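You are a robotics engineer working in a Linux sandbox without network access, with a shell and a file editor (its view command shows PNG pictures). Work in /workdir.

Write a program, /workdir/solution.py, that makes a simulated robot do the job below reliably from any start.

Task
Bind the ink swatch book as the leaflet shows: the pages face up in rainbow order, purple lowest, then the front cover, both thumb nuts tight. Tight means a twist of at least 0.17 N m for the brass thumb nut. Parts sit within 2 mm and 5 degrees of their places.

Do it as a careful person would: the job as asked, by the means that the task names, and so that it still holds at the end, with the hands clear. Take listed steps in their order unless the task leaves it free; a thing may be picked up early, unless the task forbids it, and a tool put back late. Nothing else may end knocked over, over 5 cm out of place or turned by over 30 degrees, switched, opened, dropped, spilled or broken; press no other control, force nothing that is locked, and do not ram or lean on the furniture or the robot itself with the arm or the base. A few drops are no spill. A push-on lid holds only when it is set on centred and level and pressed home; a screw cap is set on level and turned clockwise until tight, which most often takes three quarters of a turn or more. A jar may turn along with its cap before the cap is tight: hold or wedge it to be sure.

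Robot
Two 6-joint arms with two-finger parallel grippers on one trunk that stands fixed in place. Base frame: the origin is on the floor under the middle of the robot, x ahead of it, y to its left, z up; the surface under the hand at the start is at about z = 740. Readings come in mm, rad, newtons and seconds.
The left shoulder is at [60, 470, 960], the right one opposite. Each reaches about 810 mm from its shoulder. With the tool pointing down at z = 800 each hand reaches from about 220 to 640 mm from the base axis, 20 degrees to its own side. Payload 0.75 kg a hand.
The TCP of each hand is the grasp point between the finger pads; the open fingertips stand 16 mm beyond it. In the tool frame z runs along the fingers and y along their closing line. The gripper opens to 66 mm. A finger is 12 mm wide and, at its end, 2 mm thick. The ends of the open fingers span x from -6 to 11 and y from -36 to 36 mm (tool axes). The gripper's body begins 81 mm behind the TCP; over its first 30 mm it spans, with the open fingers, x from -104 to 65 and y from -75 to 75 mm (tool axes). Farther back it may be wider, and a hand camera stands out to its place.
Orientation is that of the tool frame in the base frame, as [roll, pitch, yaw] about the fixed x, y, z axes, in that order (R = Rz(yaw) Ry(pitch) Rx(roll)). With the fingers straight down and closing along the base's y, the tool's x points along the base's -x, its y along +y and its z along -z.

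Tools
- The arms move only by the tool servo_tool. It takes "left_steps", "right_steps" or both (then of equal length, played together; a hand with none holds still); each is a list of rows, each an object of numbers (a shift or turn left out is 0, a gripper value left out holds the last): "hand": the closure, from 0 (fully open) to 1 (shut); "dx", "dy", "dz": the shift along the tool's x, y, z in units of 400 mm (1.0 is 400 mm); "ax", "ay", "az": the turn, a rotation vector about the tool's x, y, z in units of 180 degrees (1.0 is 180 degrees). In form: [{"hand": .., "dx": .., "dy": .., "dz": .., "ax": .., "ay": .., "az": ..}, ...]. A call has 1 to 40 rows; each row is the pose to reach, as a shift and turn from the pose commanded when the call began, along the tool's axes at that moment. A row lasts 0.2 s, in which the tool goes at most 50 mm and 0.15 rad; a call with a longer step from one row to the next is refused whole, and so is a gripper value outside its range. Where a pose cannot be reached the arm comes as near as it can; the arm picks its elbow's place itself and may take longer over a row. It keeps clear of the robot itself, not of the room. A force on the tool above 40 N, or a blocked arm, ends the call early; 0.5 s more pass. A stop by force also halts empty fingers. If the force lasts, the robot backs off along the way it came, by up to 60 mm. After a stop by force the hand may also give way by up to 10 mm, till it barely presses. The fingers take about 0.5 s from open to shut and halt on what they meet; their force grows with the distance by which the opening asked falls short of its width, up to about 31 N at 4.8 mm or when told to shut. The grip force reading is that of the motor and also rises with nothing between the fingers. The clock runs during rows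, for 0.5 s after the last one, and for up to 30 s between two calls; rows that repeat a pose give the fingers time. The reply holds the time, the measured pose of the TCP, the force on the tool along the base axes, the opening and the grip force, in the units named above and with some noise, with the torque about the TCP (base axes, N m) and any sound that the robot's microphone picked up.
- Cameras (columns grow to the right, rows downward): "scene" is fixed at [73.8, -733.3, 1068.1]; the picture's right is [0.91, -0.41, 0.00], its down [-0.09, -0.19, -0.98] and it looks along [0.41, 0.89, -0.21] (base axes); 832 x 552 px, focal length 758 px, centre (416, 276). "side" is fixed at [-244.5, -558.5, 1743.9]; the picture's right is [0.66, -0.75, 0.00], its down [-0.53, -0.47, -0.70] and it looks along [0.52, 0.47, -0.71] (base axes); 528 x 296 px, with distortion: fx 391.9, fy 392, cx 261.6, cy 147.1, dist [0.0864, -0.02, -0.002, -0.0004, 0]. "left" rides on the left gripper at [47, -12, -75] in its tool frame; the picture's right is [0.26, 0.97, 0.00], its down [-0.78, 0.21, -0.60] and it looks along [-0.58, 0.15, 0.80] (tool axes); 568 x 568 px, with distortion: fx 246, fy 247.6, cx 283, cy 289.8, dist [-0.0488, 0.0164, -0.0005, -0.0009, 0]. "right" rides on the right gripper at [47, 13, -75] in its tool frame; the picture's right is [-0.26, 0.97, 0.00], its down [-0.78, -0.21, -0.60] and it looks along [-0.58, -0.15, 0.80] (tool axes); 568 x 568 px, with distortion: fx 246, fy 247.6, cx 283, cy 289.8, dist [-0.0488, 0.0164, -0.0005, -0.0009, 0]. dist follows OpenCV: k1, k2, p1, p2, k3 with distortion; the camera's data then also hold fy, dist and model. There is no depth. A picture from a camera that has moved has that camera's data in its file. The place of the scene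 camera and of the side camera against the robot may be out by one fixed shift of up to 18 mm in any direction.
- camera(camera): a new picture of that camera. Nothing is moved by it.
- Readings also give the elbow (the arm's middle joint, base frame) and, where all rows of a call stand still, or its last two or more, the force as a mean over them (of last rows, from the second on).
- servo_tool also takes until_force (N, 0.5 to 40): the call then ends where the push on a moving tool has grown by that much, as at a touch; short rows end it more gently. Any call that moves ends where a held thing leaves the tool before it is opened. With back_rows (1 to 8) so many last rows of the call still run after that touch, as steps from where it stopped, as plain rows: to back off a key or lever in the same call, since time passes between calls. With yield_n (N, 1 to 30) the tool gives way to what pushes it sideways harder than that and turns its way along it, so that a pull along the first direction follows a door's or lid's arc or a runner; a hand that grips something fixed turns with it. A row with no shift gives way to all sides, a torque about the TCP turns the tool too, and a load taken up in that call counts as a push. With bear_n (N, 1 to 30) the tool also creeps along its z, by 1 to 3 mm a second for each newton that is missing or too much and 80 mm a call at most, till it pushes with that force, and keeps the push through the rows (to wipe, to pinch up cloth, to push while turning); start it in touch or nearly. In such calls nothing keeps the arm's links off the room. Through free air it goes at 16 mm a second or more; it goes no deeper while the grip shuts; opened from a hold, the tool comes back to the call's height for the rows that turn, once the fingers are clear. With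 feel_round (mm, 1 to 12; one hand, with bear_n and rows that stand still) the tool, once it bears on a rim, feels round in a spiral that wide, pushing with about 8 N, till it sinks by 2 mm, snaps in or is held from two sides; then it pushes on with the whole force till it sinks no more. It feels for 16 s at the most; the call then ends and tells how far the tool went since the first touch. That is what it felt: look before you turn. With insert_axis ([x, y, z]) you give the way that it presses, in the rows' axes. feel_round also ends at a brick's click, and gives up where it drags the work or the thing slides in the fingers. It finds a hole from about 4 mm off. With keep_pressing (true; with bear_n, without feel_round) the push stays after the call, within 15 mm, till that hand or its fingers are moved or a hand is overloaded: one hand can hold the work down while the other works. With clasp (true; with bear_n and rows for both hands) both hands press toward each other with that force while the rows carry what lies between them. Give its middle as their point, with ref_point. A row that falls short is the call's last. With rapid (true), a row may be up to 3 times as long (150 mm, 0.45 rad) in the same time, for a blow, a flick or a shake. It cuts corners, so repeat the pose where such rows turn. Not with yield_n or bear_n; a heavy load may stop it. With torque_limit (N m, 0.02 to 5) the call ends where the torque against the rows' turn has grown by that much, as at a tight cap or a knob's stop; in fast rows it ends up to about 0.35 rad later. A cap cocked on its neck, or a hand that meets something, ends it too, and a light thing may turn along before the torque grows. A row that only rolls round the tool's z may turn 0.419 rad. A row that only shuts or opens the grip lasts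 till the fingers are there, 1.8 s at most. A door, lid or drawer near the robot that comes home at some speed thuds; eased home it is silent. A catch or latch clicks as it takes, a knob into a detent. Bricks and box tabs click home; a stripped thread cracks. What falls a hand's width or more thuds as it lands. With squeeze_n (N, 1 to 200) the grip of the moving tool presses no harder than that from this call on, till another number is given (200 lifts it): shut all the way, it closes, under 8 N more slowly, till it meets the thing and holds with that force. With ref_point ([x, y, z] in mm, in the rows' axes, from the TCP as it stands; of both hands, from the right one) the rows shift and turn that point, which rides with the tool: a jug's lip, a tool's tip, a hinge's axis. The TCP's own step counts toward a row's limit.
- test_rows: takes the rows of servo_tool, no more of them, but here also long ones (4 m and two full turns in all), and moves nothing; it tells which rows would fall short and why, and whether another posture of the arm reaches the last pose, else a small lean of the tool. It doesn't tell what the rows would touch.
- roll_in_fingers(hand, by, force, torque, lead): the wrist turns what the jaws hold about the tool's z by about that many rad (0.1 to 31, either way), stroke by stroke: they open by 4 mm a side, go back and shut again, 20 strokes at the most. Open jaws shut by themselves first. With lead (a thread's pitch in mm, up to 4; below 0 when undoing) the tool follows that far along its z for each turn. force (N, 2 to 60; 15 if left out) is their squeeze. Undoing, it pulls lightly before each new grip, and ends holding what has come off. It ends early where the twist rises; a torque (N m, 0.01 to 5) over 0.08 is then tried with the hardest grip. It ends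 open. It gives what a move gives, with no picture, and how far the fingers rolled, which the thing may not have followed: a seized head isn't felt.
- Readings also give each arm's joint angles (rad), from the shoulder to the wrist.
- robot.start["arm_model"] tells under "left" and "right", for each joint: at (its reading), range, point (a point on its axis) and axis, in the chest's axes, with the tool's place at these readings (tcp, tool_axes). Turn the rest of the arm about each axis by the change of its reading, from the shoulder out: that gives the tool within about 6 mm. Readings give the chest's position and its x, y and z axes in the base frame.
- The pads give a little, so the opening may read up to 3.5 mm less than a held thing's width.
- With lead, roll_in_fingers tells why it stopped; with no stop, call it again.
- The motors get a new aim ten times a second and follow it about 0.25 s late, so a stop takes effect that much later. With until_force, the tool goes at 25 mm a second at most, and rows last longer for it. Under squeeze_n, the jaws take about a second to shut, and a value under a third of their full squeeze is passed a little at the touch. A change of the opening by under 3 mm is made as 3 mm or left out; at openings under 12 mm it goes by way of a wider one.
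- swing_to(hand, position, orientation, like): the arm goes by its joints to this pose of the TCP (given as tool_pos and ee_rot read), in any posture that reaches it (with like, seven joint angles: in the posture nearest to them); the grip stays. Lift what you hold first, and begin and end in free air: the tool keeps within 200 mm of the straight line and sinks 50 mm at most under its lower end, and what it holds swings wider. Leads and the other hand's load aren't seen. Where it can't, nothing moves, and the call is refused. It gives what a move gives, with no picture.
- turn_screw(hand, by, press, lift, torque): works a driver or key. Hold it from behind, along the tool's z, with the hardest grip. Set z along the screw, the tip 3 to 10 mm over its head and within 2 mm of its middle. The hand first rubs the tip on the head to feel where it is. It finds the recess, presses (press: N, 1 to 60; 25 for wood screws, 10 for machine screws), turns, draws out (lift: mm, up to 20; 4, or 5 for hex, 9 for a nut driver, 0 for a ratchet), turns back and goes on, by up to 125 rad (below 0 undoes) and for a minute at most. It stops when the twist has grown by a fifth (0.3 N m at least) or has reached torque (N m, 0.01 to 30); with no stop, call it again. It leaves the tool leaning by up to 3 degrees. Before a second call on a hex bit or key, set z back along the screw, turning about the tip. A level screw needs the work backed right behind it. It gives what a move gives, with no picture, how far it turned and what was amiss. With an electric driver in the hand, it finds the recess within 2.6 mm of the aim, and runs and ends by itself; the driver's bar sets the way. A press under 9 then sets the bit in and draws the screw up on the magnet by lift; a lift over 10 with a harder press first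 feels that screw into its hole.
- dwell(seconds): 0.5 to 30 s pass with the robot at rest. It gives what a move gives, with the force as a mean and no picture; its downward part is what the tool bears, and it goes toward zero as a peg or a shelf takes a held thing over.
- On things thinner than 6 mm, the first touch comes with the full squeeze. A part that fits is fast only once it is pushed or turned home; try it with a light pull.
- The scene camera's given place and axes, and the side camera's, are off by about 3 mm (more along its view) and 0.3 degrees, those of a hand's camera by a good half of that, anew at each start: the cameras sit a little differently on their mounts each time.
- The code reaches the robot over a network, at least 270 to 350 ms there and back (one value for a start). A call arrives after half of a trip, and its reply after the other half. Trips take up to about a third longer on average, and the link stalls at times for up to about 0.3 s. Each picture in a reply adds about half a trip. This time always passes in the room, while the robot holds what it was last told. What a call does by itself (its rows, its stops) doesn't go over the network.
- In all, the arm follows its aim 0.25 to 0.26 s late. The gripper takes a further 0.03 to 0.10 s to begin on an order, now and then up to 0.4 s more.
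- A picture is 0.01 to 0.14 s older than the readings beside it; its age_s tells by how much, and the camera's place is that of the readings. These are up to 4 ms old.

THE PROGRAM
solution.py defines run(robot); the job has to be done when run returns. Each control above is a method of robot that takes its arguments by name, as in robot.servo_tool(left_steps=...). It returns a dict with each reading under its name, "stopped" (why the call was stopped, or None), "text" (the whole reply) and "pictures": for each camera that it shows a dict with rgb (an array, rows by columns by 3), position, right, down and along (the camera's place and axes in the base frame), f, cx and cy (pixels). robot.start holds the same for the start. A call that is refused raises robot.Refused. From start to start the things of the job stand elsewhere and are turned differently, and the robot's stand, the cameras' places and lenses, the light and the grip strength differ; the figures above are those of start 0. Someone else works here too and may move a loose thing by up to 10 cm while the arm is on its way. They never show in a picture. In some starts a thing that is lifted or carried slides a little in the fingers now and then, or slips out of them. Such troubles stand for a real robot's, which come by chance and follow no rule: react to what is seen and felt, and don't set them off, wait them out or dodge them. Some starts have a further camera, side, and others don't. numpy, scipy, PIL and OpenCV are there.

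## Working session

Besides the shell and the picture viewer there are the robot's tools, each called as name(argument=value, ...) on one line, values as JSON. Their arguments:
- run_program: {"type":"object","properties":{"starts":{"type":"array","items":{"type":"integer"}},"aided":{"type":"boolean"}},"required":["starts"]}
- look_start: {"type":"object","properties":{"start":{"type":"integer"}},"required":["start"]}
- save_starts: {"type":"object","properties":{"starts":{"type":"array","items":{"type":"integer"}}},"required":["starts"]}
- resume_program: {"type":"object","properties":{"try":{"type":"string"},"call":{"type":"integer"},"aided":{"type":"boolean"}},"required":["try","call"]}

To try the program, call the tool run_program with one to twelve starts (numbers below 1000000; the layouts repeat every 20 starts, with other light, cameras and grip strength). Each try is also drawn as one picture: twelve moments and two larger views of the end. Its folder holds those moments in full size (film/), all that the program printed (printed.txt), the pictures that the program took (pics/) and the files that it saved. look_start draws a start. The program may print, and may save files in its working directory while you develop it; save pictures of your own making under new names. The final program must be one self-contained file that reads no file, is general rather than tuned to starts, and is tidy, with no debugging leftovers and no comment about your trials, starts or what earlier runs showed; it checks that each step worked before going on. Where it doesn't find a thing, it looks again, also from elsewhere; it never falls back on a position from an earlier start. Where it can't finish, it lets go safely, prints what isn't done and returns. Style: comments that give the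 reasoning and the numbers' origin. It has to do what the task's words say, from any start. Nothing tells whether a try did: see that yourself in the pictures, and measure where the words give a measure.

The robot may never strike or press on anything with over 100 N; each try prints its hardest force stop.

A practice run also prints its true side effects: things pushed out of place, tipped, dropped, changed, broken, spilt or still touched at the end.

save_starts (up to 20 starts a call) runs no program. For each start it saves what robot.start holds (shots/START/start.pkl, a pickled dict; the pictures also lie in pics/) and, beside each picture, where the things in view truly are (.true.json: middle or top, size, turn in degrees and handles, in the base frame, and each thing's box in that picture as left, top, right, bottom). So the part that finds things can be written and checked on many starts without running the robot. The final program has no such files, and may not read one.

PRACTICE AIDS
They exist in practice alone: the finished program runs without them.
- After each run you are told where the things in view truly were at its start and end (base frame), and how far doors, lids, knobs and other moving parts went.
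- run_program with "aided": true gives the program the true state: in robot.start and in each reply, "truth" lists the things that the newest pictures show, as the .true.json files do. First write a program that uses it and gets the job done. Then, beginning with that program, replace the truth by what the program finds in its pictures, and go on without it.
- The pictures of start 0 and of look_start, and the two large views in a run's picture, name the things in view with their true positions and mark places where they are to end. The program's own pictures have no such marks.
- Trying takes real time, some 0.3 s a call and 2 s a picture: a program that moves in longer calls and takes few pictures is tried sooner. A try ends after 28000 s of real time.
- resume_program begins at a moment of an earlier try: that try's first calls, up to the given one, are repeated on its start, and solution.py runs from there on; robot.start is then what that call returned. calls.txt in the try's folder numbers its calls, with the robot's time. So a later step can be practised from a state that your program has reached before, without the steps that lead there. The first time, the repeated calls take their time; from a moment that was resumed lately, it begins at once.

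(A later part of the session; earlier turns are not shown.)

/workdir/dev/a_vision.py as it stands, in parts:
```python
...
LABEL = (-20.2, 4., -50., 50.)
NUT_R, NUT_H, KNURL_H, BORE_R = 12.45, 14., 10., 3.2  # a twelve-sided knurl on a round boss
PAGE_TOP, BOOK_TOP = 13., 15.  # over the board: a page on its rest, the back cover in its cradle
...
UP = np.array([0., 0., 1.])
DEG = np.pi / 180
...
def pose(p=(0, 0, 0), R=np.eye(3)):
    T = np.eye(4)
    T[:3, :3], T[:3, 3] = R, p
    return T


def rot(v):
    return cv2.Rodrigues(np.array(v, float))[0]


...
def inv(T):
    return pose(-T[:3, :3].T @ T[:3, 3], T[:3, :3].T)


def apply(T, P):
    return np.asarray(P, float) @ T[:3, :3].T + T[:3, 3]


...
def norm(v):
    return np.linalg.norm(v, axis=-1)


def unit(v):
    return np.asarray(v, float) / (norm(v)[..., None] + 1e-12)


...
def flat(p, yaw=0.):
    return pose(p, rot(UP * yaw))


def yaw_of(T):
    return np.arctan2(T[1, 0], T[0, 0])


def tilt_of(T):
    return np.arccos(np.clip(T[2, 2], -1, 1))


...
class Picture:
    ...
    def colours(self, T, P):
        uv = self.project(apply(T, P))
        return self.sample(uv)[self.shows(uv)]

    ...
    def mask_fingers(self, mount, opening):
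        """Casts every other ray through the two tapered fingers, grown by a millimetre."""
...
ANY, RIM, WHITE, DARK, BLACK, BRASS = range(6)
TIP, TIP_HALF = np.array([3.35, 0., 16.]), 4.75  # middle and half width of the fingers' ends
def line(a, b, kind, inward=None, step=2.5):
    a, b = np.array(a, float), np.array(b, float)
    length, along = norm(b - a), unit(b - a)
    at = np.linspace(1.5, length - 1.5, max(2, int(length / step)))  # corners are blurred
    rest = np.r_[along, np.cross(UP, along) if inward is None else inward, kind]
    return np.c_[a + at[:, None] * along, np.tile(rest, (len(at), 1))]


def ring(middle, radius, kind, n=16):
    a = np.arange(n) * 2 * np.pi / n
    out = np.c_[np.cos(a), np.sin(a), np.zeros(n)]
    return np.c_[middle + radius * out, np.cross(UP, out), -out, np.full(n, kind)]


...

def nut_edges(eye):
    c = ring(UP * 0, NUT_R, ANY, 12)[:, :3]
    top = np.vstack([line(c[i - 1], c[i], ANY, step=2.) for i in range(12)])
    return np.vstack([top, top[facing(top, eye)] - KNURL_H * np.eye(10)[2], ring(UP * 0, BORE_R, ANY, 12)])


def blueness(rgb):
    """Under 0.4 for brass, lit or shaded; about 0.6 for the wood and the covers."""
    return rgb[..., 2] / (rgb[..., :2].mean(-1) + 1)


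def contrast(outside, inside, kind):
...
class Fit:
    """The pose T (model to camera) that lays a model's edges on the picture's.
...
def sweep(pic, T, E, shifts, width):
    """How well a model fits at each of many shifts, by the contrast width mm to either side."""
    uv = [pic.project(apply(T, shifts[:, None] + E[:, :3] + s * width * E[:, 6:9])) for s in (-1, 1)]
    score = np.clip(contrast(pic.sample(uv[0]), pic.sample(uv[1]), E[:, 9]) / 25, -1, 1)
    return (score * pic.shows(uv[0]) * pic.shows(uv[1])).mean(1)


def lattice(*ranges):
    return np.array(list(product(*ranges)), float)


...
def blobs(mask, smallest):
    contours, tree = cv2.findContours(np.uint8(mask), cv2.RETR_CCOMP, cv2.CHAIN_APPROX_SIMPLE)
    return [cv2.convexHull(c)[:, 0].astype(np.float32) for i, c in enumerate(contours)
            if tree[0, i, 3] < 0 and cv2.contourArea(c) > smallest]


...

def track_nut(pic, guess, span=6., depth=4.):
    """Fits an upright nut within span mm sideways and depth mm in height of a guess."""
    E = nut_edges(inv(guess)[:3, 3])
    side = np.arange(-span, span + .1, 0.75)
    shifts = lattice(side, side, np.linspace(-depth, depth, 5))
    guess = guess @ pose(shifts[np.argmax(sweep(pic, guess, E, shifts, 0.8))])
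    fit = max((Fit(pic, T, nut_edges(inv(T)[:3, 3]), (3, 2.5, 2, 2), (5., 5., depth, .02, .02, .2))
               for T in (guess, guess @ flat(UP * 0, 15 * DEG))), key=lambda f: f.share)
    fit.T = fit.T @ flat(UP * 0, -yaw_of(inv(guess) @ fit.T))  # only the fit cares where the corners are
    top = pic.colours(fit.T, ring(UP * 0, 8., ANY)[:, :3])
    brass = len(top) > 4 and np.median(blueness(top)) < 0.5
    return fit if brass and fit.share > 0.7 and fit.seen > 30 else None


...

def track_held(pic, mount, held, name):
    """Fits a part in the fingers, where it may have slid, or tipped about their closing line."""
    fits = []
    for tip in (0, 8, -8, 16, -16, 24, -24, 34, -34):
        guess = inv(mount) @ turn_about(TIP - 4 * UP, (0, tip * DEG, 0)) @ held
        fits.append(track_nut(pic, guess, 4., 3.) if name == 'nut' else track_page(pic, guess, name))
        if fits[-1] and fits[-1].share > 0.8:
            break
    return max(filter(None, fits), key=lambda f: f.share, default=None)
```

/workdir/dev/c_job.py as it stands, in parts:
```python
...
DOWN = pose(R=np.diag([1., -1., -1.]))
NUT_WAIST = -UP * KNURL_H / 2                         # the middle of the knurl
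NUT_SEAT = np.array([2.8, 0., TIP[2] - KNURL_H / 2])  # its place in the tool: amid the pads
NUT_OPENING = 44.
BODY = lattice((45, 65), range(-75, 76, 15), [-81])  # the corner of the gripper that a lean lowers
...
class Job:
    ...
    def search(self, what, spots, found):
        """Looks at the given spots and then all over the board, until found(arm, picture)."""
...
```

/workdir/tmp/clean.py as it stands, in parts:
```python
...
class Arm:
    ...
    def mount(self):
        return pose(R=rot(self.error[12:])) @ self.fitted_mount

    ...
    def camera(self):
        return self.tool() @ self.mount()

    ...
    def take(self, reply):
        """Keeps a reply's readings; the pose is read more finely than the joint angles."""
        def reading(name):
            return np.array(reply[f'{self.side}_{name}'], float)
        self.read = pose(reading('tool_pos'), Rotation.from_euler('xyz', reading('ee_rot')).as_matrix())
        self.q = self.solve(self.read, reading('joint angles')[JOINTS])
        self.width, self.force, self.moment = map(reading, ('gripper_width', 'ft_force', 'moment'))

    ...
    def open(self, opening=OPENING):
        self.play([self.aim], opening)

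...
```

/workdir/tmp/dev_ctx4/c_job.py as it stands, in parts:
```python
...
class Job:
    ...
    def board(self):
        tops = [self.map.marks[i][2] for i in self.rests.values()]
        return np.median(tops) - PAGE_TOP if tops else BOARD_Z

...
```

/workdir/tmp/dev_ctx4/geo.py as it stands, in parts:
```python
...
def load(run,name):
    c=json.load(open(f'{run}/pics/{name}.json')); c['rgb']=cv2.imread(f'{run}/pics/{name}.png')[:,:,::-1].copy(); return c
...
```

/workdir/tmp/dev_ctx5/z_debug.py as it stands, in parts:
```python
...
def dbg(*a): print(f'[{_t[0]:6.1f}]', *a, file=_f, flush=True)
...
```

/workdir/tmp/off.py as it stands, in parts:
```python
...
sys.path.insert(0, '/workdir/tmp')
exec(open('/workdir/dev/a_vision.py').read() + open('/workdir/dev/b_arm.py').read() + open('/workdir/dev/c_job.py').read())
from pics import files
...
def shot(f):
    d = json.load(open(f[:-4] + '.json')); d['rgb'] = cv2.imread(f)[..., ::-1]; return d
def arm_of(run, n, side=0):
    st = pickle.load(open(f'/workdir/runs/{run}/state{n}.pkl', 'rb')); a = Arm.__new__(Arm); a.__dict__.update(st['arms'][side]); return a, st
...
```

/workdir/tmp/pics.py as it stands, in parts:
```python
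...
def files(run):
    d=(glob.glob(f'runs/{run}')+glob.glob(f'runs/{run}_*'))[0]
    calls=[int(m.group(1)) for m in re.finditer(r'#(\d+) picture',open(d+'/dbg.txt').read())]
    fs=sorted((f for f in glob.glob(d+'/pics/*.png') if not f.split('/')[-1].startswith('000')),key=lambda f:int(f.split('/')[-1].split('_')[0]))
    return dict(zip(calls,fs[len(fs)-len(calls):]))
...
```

View /workdir/tmp/a.png

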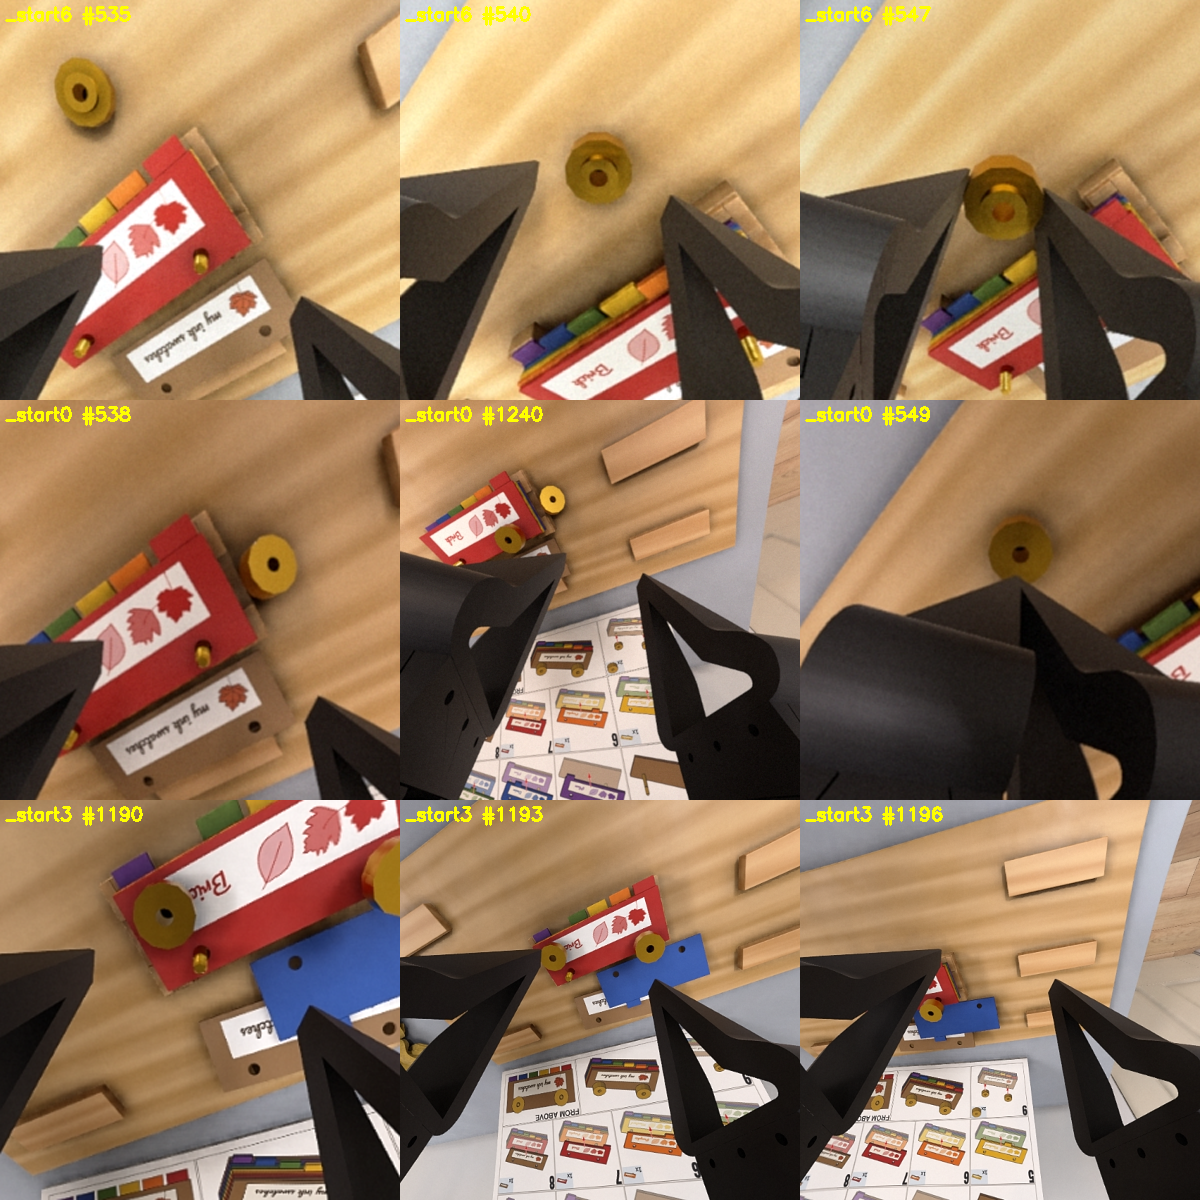

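```bash
cd /workdir; awk '/^\[ 9[0-5][0-9]\./' runs/015_start6/dbg.txt | grep -v -E "TRUTH|CHECK" | sed 's/array//g' | cut -c1-210 | sed -n 1,40p; python3 -c "
import pickle,numpy as np
s=pickle.load(open('shots/0/start.pkl','rb')); print(np.array(s['arm_model']['left']['range']))"
```

```text
[ 905.6]   approach left [441.52  34.33 796.38] x 1 miss [-0.82 -0.43  0.92 -0.23 -0.23 -0.46] lag [-3.45 10.04  7.33  1.22 -1.19 -3.12] #473 F [0.8, -0.8, 3.1] M [0.1, 0.12, 0.03] w 65.7 g 0.0
[ 906.9]    #475 picture left
[ 906.9]     saw cover(0.86,[ 0.5  0.  -2.1]) | marks 31
[ 922.1]   approach left [441.62  34.1  792.8 ] x 4 miss [-0.18 -0.16  2.59 -0.2  -0.11 -0.12] lag [-1.36 18.51  8.63 -0.48 -7.22  2.32] #479 F [-0.7, 1.6, 7.5] M [0.17, 0.31, 0.0] w 65.4 g 0.2
[ 925.1]   lower 7.6 went [ 4.72  0.19 -6.04 -0.61 -0.52  0.18] #481 F [2.0, 0.1, 8.7] M [0.19, 0.45, 0.01] w 65.0 g 0.0
[ 929.1]   shut went [ -3.78   1.79 -10.84   0.87   0.63  -0.07] #482 F [-0.3, 0.3, 5.0] M [0.09, -0.03, -0.02] w 0.0 g 17.7
[ 929.1] RECOVER <run_path>.Trouble: the grip on the cover part reads 0.0 mm
[ 930.5]   open went [ 6.95  1.46  3.65 -0.48 -0.71  0.46] #483 F [5.9, -1.6, 6.1] M [0.14, 0.28, 0.08] w 63.5 g 0.2
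[ 930.5] BIND cover False book [377.08  35.31 767.16] yaw 0.2 tilt [0. 0.]
[ 935.8]    #486 picture left
[ 935.8]     saw cover(0.85,[-0.5  0.1  1. ]) red(0.90,[-3.9  0.7 -0.3]) | marks 32
[ 935.8]   plan left [ 1. 40.  0. -9.] relay [289.06 224.98 764.51] yaw -0.1 tilt [0. 0.]
[ 943.1] RECOVER <run_path>.Trouble: the left hand has met something
[ 944.1]   open went [ 0.2  0.  -0.1  0.  -0.   0. ] #489 F [1.4, 2.3, 11.5] M [0.22, 0.54, -0.02] w 63.8 g 0.1
[ 944.1] BIND cover [441.75  37.99 760.92] yaw 0.3 tilt [ -1.93 -16.15] book [376.97  35.35 767.09] yaw 0.2 tilt [0. 0.]
[ 944.1]   plan left [ 1. 40.  0. -9.] relay [289.06 224.98 764.51] yaw -0.1 tilt [0. 0.]
[ 950.4] RECOVER <run_path>.Trouble: the left hand has met something
[ 951.4]   open went [ 0.3  0.  -0.2  0.  -0.   0. ] #492 F [0.6, 2.2, 11.9] M [0.18, 0.52, 0.0] w 64.2 g 0.1
[ 951.4] BIND cover [441.75  37.99 760.92] yaw 0.3 tilt [ -1.93 -16.15] book [376.97  35.35 767.09] yaw 0.2 tilt [0. 0.]
[ 951.4]   plan left [ 1. 40.  0. -9.] relay [289.06 224.98 764.51] yaw -0.1 tilt [0. 0.]
[ 957.7] RECOVER <run_path>.Trouble: the left hand has met something
[ 958.7]   open went [ 0.2   0.   -0.1  -0.   -0.    0.06] #495 F [0.8, 1.7, 12.9] M [0.18, 0.51, 0.01] w 64.2 g 0.0
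[ 958.7] BIND cover [441.75  37.99 760.92] yaw 0.3 tilt [ -1.93 -16.15] book [376.97  35.35 767.09] yaw 0.2 tilt [0. 0.]
[ 958.7]   plan left [ 1. 40.  0. -9.] relay [289.06 224.98 764.51] yaw -0.1 tilt [0. 0.]
[[-3.05433  3.05433]
 [-1.81514  1.22173]
 [ 0.       0.     ]
 [ 0.03491  3.10669]
 [-3.05433  3.05433]
 [-1.8326   2.19911]
 [-3.05433  3.05433]]
```

```bash
cd /workdir; python3 - <<'EOF'
s=open('dev/a_vision.py').read()
s=s.replace("NUT_R, NUT_H, KNURL_H, BORE_R = 12.45, 14., 10., 3.2  # a twelve-sided knurl on a round boss",
"NUT_R, NUT_H, KNURL_H, BOSS_R, BORE_R = 12.45, 14., 10., 7., 3.2  # a twelve-sided knurl on a round boss\nNUT_WAIST = np.array([0., 0., -KNURL_H / 2])")
old=s[s.index("def nut_edges("):s.index("def blueness(")]
new='''def nut_edges(eye):
    """The edges of knurl, boss and bore whose line of sight does not pass through the nut."""
    c = ring(UP * 0, NUT_R, ANY, 12)[:, :3]
    E = np.vstack([line(c[i - 1] - UP * h, c[i] - UP * h, ANY, step=2.) for i in range(12) for h in (0, KNURL_H)]
                  + [ring(-UP * h, r, ANY, 12) for h, r in ((0, BORE_R), (NUT_H, BORE_R), (NUT_H, BOSS_R))])
    P = E[:, None, :3] + unit(eye - E[:, None, :3]) * np.arange(1, 25)[:, None]
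    radius = np.where(P[..., 2] > -KNURL_H, NUT_R - 0.3, BOSS_R)
    return E[~((np.abs(P[..., 2] + NUT_H / 2) < NUT_H / 2) & (norm(P[..., :2]) < radius)).any(1)]


'''
s=s.replace(old,new)
old=s[s.index("def track_nut("):s.index("def track_held(")]
new='''def track_nut(pic, guess, span=6., depth=4., tilt=.02):
    """Fits a nut within span mm sideways, depth mm along its axis and about tilt rad of a guess."""
    side = np.arange(-span, span + .1, 0.75)
    shifts = lattice(side, side, np.linspace(-depth, depth, 5))
    guess = guess @ pose(shifts[np.argmax(sweep(pic, guess, nut_edges(inv(guess)[:3, 3]), shifts, 0.8))])
    fit = max((Fit(pic, T, nut_edges(inv(T)[:3, 3]), (3, 2.5, 2, 2), (5., 5., depth, tilt, tilt, .2))
               for T in (guess, guess @ flat(UP * 0, 15 * DEG))), key=lambda f: f.share)
    fit.T = fit.T @ flat(UP * 0, -yaw_of(inv(guess) @ fit.T))  # only the fit cares where the corners are
    body = pic.colours(fit.T, ring(NUT_WAIST, 8., ANY)[:, :3])
    brass = len(body) > 4 and np.median(blueness(body)) < 0.5
    return fit if brass and fit.share > 0.7 and fit.seen > 30 else None


# A nut that has fallen may lie any way: upright first, then upside down, askew or on its rim.
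LIES = [rot(UP * turn * DEG) @ rot((0, tilt * DEG, 0))
        for tilt, step in ((0, 360), (180, 360), (30, 60), (90, 30), (60, 45), (120, 45), (150, 60))
        for turn in range(0, 360, step)]


def nut_at(pic, camera, waist):
    """The best fitting lie of a nut at about this place, or None."""
    best = None
    for R in LIES:
        fit = track_nut(pic, inv(camera) @ pose(waist, R) @ pose(-NUT_WAIST), 3., 4., .1)
        fit = fit and track_nut(pic, fit.T, 0.75, 1., .1)  # once more: other edges show in the fitted lie
        if fit and fit.share > (best.share if best else 0.8):
            best = fit
            if fit.share > 0.9:
                break
    return best


def find_nuts(pic, camera, book):
    """Brass reflects hardly any blue: fits a nut to each such patch on or just before the board.

    From any side a nut is 25 to 27 mm across, which tells its distance.
    """
    blue, found, tried = blueness(pic.img), [], []
    for threshold in np.arange(0.2, 0.55, 0.08):
        for hull in blobs(blue < threshold, 80):
            rays = unit(pic.rays(hull))
            across = norm(rays[:, None] - rays)
            a, b = np.unravel_index(across.argmax(), across.shape)
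            waist = apply(camera, unit(rays[a] + rays[b]) * 26 / across.max())
            x, y, z = waist - book  # the leaflet, with its drawings of nuts, stands behind the board
            if -250 < x < 140 and abs(y) < 300 and -35 < z < 45 and all(norm(waist - w) > 4 for w in tried):
                tried.append(waist)
                if all(norm(waist - apply(camera @ f.T, NUT_WAIST)) > 20 for f in found):
                    found += filter(None, [nut_at(pic, camera, waist)])
    return found


'''
s=s.replace(old,new)
open('dev/a_vision.py','w').write(s)
s=open('dev/c_job.py').read()
s=s.replace("""NUT_WAIST = -UP * KNURL_H / 2                         # the middle of the knurl
NUT_SEAT = np.array([2.8, 0., TIP[2] - KNURL_H / 2])  # its place in the tool: amid the pads
""","""NUT_SEAT = np.array([2.8, 0., TIP[2] - KNURL_H / 2])  # the place of a nut's waist: amid the pads
""")
open('dev/c_job.py','w').write(s)
EOF
cat > tmp/t15.py <<'EOF'
exec(open('/workdir/tmp/off.py').read())
import re,time
cases=[]
for run,lo,hi in (('015_start6',500,640),('015_start0',495,690),('015_start3',1150,1300),('011_start19',500,640),('014_start20',200,450),('014_start47',260,530)):
    L=open(f'runs/{run}/dbg.txt').read().split('\n'); ns=sorted(int(f.split('state')[1][:-4]) for f in glob.glob(f'runs/{run}/state*.pkl'))
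    LG={n: r for n, _, _, r in pickle.load(open(f'/workdir/runs/{run}/log.pkl', 'rb'))}; FI=files(run)
    for i,l in enumerate(L):
        if '  nuts [' in l:
            j=max(j for j in range(i) if 'picture' in L[j]); c=int(re.search(r'#(\d+)',L[j]).group(1)); side=L[j].split()[-1]
            if lo<c<hi:
                a,st=arm_of(run,max(k for k in ns if k<c),int(side=='right')); a.take(LG[c-1]); pic=Picture(shot(FI[c])); pic.mask_fingers(a.mount(),a.width)
                cases.append((run,c,pic.__dict__,a.camera(),st['map']['marks'][st['map']['index']['book']][:3]))
pickle.dump(cases,open('tmp/nutcases.pkl','wb')); print(len(cases))
EOF
python3 tmp/t15.py
cat > tmp/t16.py <<'EOF'
exec(open('/workdir/tmp/off.py').read())
import time
for run,c,d,C,book in pickle.load(open('tmp/nutcases.pkl','rb')):
    p=Picture.__new__(Picture); p.__dict__.update(d); t0=time.time()
    fs=find_nuts(p,C,book); out=[]
    for f in fs:
        T=C@f.T; w=apply(T,NUT_WAIST)-book
        out.append(f'{w.round(0)} t{np.degrees(tilt_of(T)):.0f} {f.share:.2f}/{f.seen}')
    print(run[4:],c,f'{time.time()-t0:.0f}s',' | '.join(out),flush=True)
EOF
timeout 550 python3 tmp/t16.py > tmp/o16.txt; awk 'NF>3' tmp/o16.txt | cut -c1-170; awk 'NF==3{n++; t+=$3} END{print n,t}' tmp/o16.txt
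```

```text
105
start6 512 7s [-90. -39.  -8.] t1 0.95/64 | [-92.  41. -13.] t9 0.87/45
start6 535 5s [-67.  36. -11.] t179 0.96/74 | [-85. -41.  -8.] t1 1.00/64
start6 583 5s [-84. -38. -12.] t18 0.91/55 | [-67.  36. -10.] t178 0.86/76
start6 621 3s [-83. -39. -10.] t18 0.89/53
start0 515 8s [-17. 102.  -7.] t4 0.95/55 | [-88. -41.  -7.] t2 0.97/64
start0 538 10s [-87. -42.  -8.] t1 0.97/65
start0 560 2s [-87. -36.  -6.] t3 0.90/61
start0 597 5s [ 3. 82. -4.] t32 0.89/65
start0 600 2s [16. 38. 34.] t2 0.96/50 | [ 3. 85.  1.] t36 0.87/62
start0 604 3s [17. 46. 32.] t2 0.89/47 | [ 9. 31. 44.] t2 0.98/45
start0 608 3s [15. 40. 35.] t1 0.98/51 | [ 4. 82. -7.] t31 0.86/65
start0 611 5s [ 4. 81. -3.] t31 0.98/62
start0 622 5s [15. 41. 38.] t1 0.93/56
start0 630 3s [14. 40. 37.] t1 0.97/69
start0 642 4s [15. 41. 36.] t1 0.93/68
start0 660 5s [ 3. 81. -4.] t31 0.82/66
start0 671 3s [ 3. 83. -2.] t31 0.97/65
start0 687 5s [ 18.  84. -18.] t32 0.89/65 | [11. 40. 38.] t2 0.88/67 | [ 3. 82. -5.] t30 0.95/65
start3 1167 9s [14. 40. 37.] t1 0.97/65 | [-86. -42. -12.] t16 0.82/55
start3 1190 7s [ -8. -45.  23.] t13 0.93/55
start3 1193 5s [ -9. -44.  24.] t1 0.91/54 | [14. 39. 38.] t1 0.92/63
start3 1196 2s [13. 41. 38.] t0 1.00/48
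start3 1199 0s [ -9. -45.  24.] t2 0.97/63
start3 1202 3s [ -8. -45.  23.] t2 0.94/65
start3 1205 5s [14. 40. 38.] t3 0.91/54 | [ -9. -44.  25.] t0 0.95/61
start3 1216 3s [15. 41. 38.] t1 0.91/64 | [ -8. -63.  -4.] t29 0.81/36
start3 1222 1s [10. 43. 40.] t1 0.90/60
start3 1226 6s [-12. -49.  28.] t3 0.82/67 | [16. 41. 35.] t1 0.99/69
start3 1230 3s [ 4. 43. 45.] t4 0.94/35
start3 1233 2s [12. 39. 38.] t0 0.97/67
start3 1236 6s [15. 43. 31.] t4 0.91/32 | [ -8. -44.  24.] t13 0.91/55 | [-23.  23. -19.] t86 0.89/70
start3 1239 6s [14. 39. 37.] t0 0.97/64 | [ -8. -45.  23.] t9 0.96/52
start3 1242 1s [13. 40. 38.] t0 0.95/57
start3 1245 9s [ -4. -24.  -3.] t94 0.85/48 | [-19.  27. -15.] t112 0.80/71
start3 1248 7s [21. 42. 30.] t4 0.81/64 | [ -9. -44.  24.] t1 0.96/45 | [-13. -39. -23.] t120 0.88/42
start3 1251 4s [ -9. -44.  24.] t4 0.90/51 | [15. 39. 38.] t1 0.94/63
start3 1262 1s [15. 40. 38.] t0 0.95/39
start3 1265 7s [15. 38. 38.] t0 0.95/65 | [ -8. -45.  25.] t1 0.95/63
start3 1276 3s [10. 39. 40.] t4 0.82/67
start3 1279 6s [11. 38. 38.] t2 0.93/55
start3 1287 3s [ -9. -44.  25.] t1 0.91/54 | [14. 40. 38.] t1 0.90/63
start3 1290 2s [13. 41. 38.] t1 1.00/43
start3 1293 1s [ -9. -44.  25.] t2 0.98/63
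start3 1296 3s [ -8. -44.  23.] t2 0.94/65
start3 1299 7s [15. 40. 37.] t3 0.94/52 | [ -9. -44.  25.] t1 0.95/62
start19 520 8s [14. 41. 31.] t1 0.89/61 | [-83. -40.  -5.] t90 0.96/69 | [  88. -138.   -5.] t48 0.84/56
start19 523 3s [21. 35. 21.] t5 0.92/39 | [ 8. 46. 38.] t2 0.91/35
start19 527 5s [-84. -38.  -7.] t90 0.88/69 | [-84. -42.  -2.] t91 0.86/69
start19 531 9s [15. 41. 30.] t2 0.82/40
start19 534 2s [15. 41. 29.] t10 0.96/51
start19 545 1s [14. 42. 31.] t1 0.91/64
start19 562 7s [-83. -40.  -5.] t90 0.91/69 | [14. 41. 31.] t1 0.92/62
start19 565 8s [12. 43. 33.] t178 0.85/33
start19 569 9s [-84. -39.  -7.] t90 0.86/71
start19 573 7s [15. 41. 29.] t1 0.85/41 | [-82. -42.  -6.] t89 0.87/69
start19 576 3s [15. 41. 30.] t8 0.94/50
start19 587 1s [15. 42. 30.] t1 0.91/64
start19 599 4s [-79. -31. -15.] t88 0.93/57 | [35. 67.  6.] t150 0.80/71 | [-87. -45.   2.] t93 0.93/56
start19 607 4s [-82. -39.  -8.] t89 0.93/69 | [24. 48. 22.] t4 0.80/66
start19 614 11s [14. 41. 29.] t2 0.87/47
start19 617 3s [13. 42. 31.] t1 0.88/33
start19 621 6s [13. 40. 32.] t0 0.87/54 | [-84. -40.  -4.] t90 0.92/73
start19 625 6s [14. 41. 30.] t3 0.86/64 | [-83. -40.  -4.] t92 0.92/71
start19 628 3s [16. 42. 29.] t16 0.93/55
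start19 639 2s [15. 42. 30.] t1 0.98/57
start20 214 2s [-88. -41.  -8.] t0 0.98/63 | [-88.  39.  -8.] t0 0.98/46
start20 426 4s [15. 41. 30.] t1 0.85/65 | [-88. -40.  -5.] t1 0.90/61
start20 439 9s [16. 42. 29.] t2 0.82/65 | [ -4.  32. -29.] t123 0.87/71 | [-94.  61. -18.] t120 0.82/40
start20 443 5s [14. 40. 32.] t2 0.92/62
start20 446 2s [15. 39. 30.] t2 0.98/48 | [-100.   55.   -7.] t1 0.97/63
start47 271 7s [-98. -27.  -7.] t1 0.97/63
start47 300 6s [-99. -26.  -7.] t0 0.95/63
start47 527 7s [14. 41. 31.] t1 0.95/63
32 89
```

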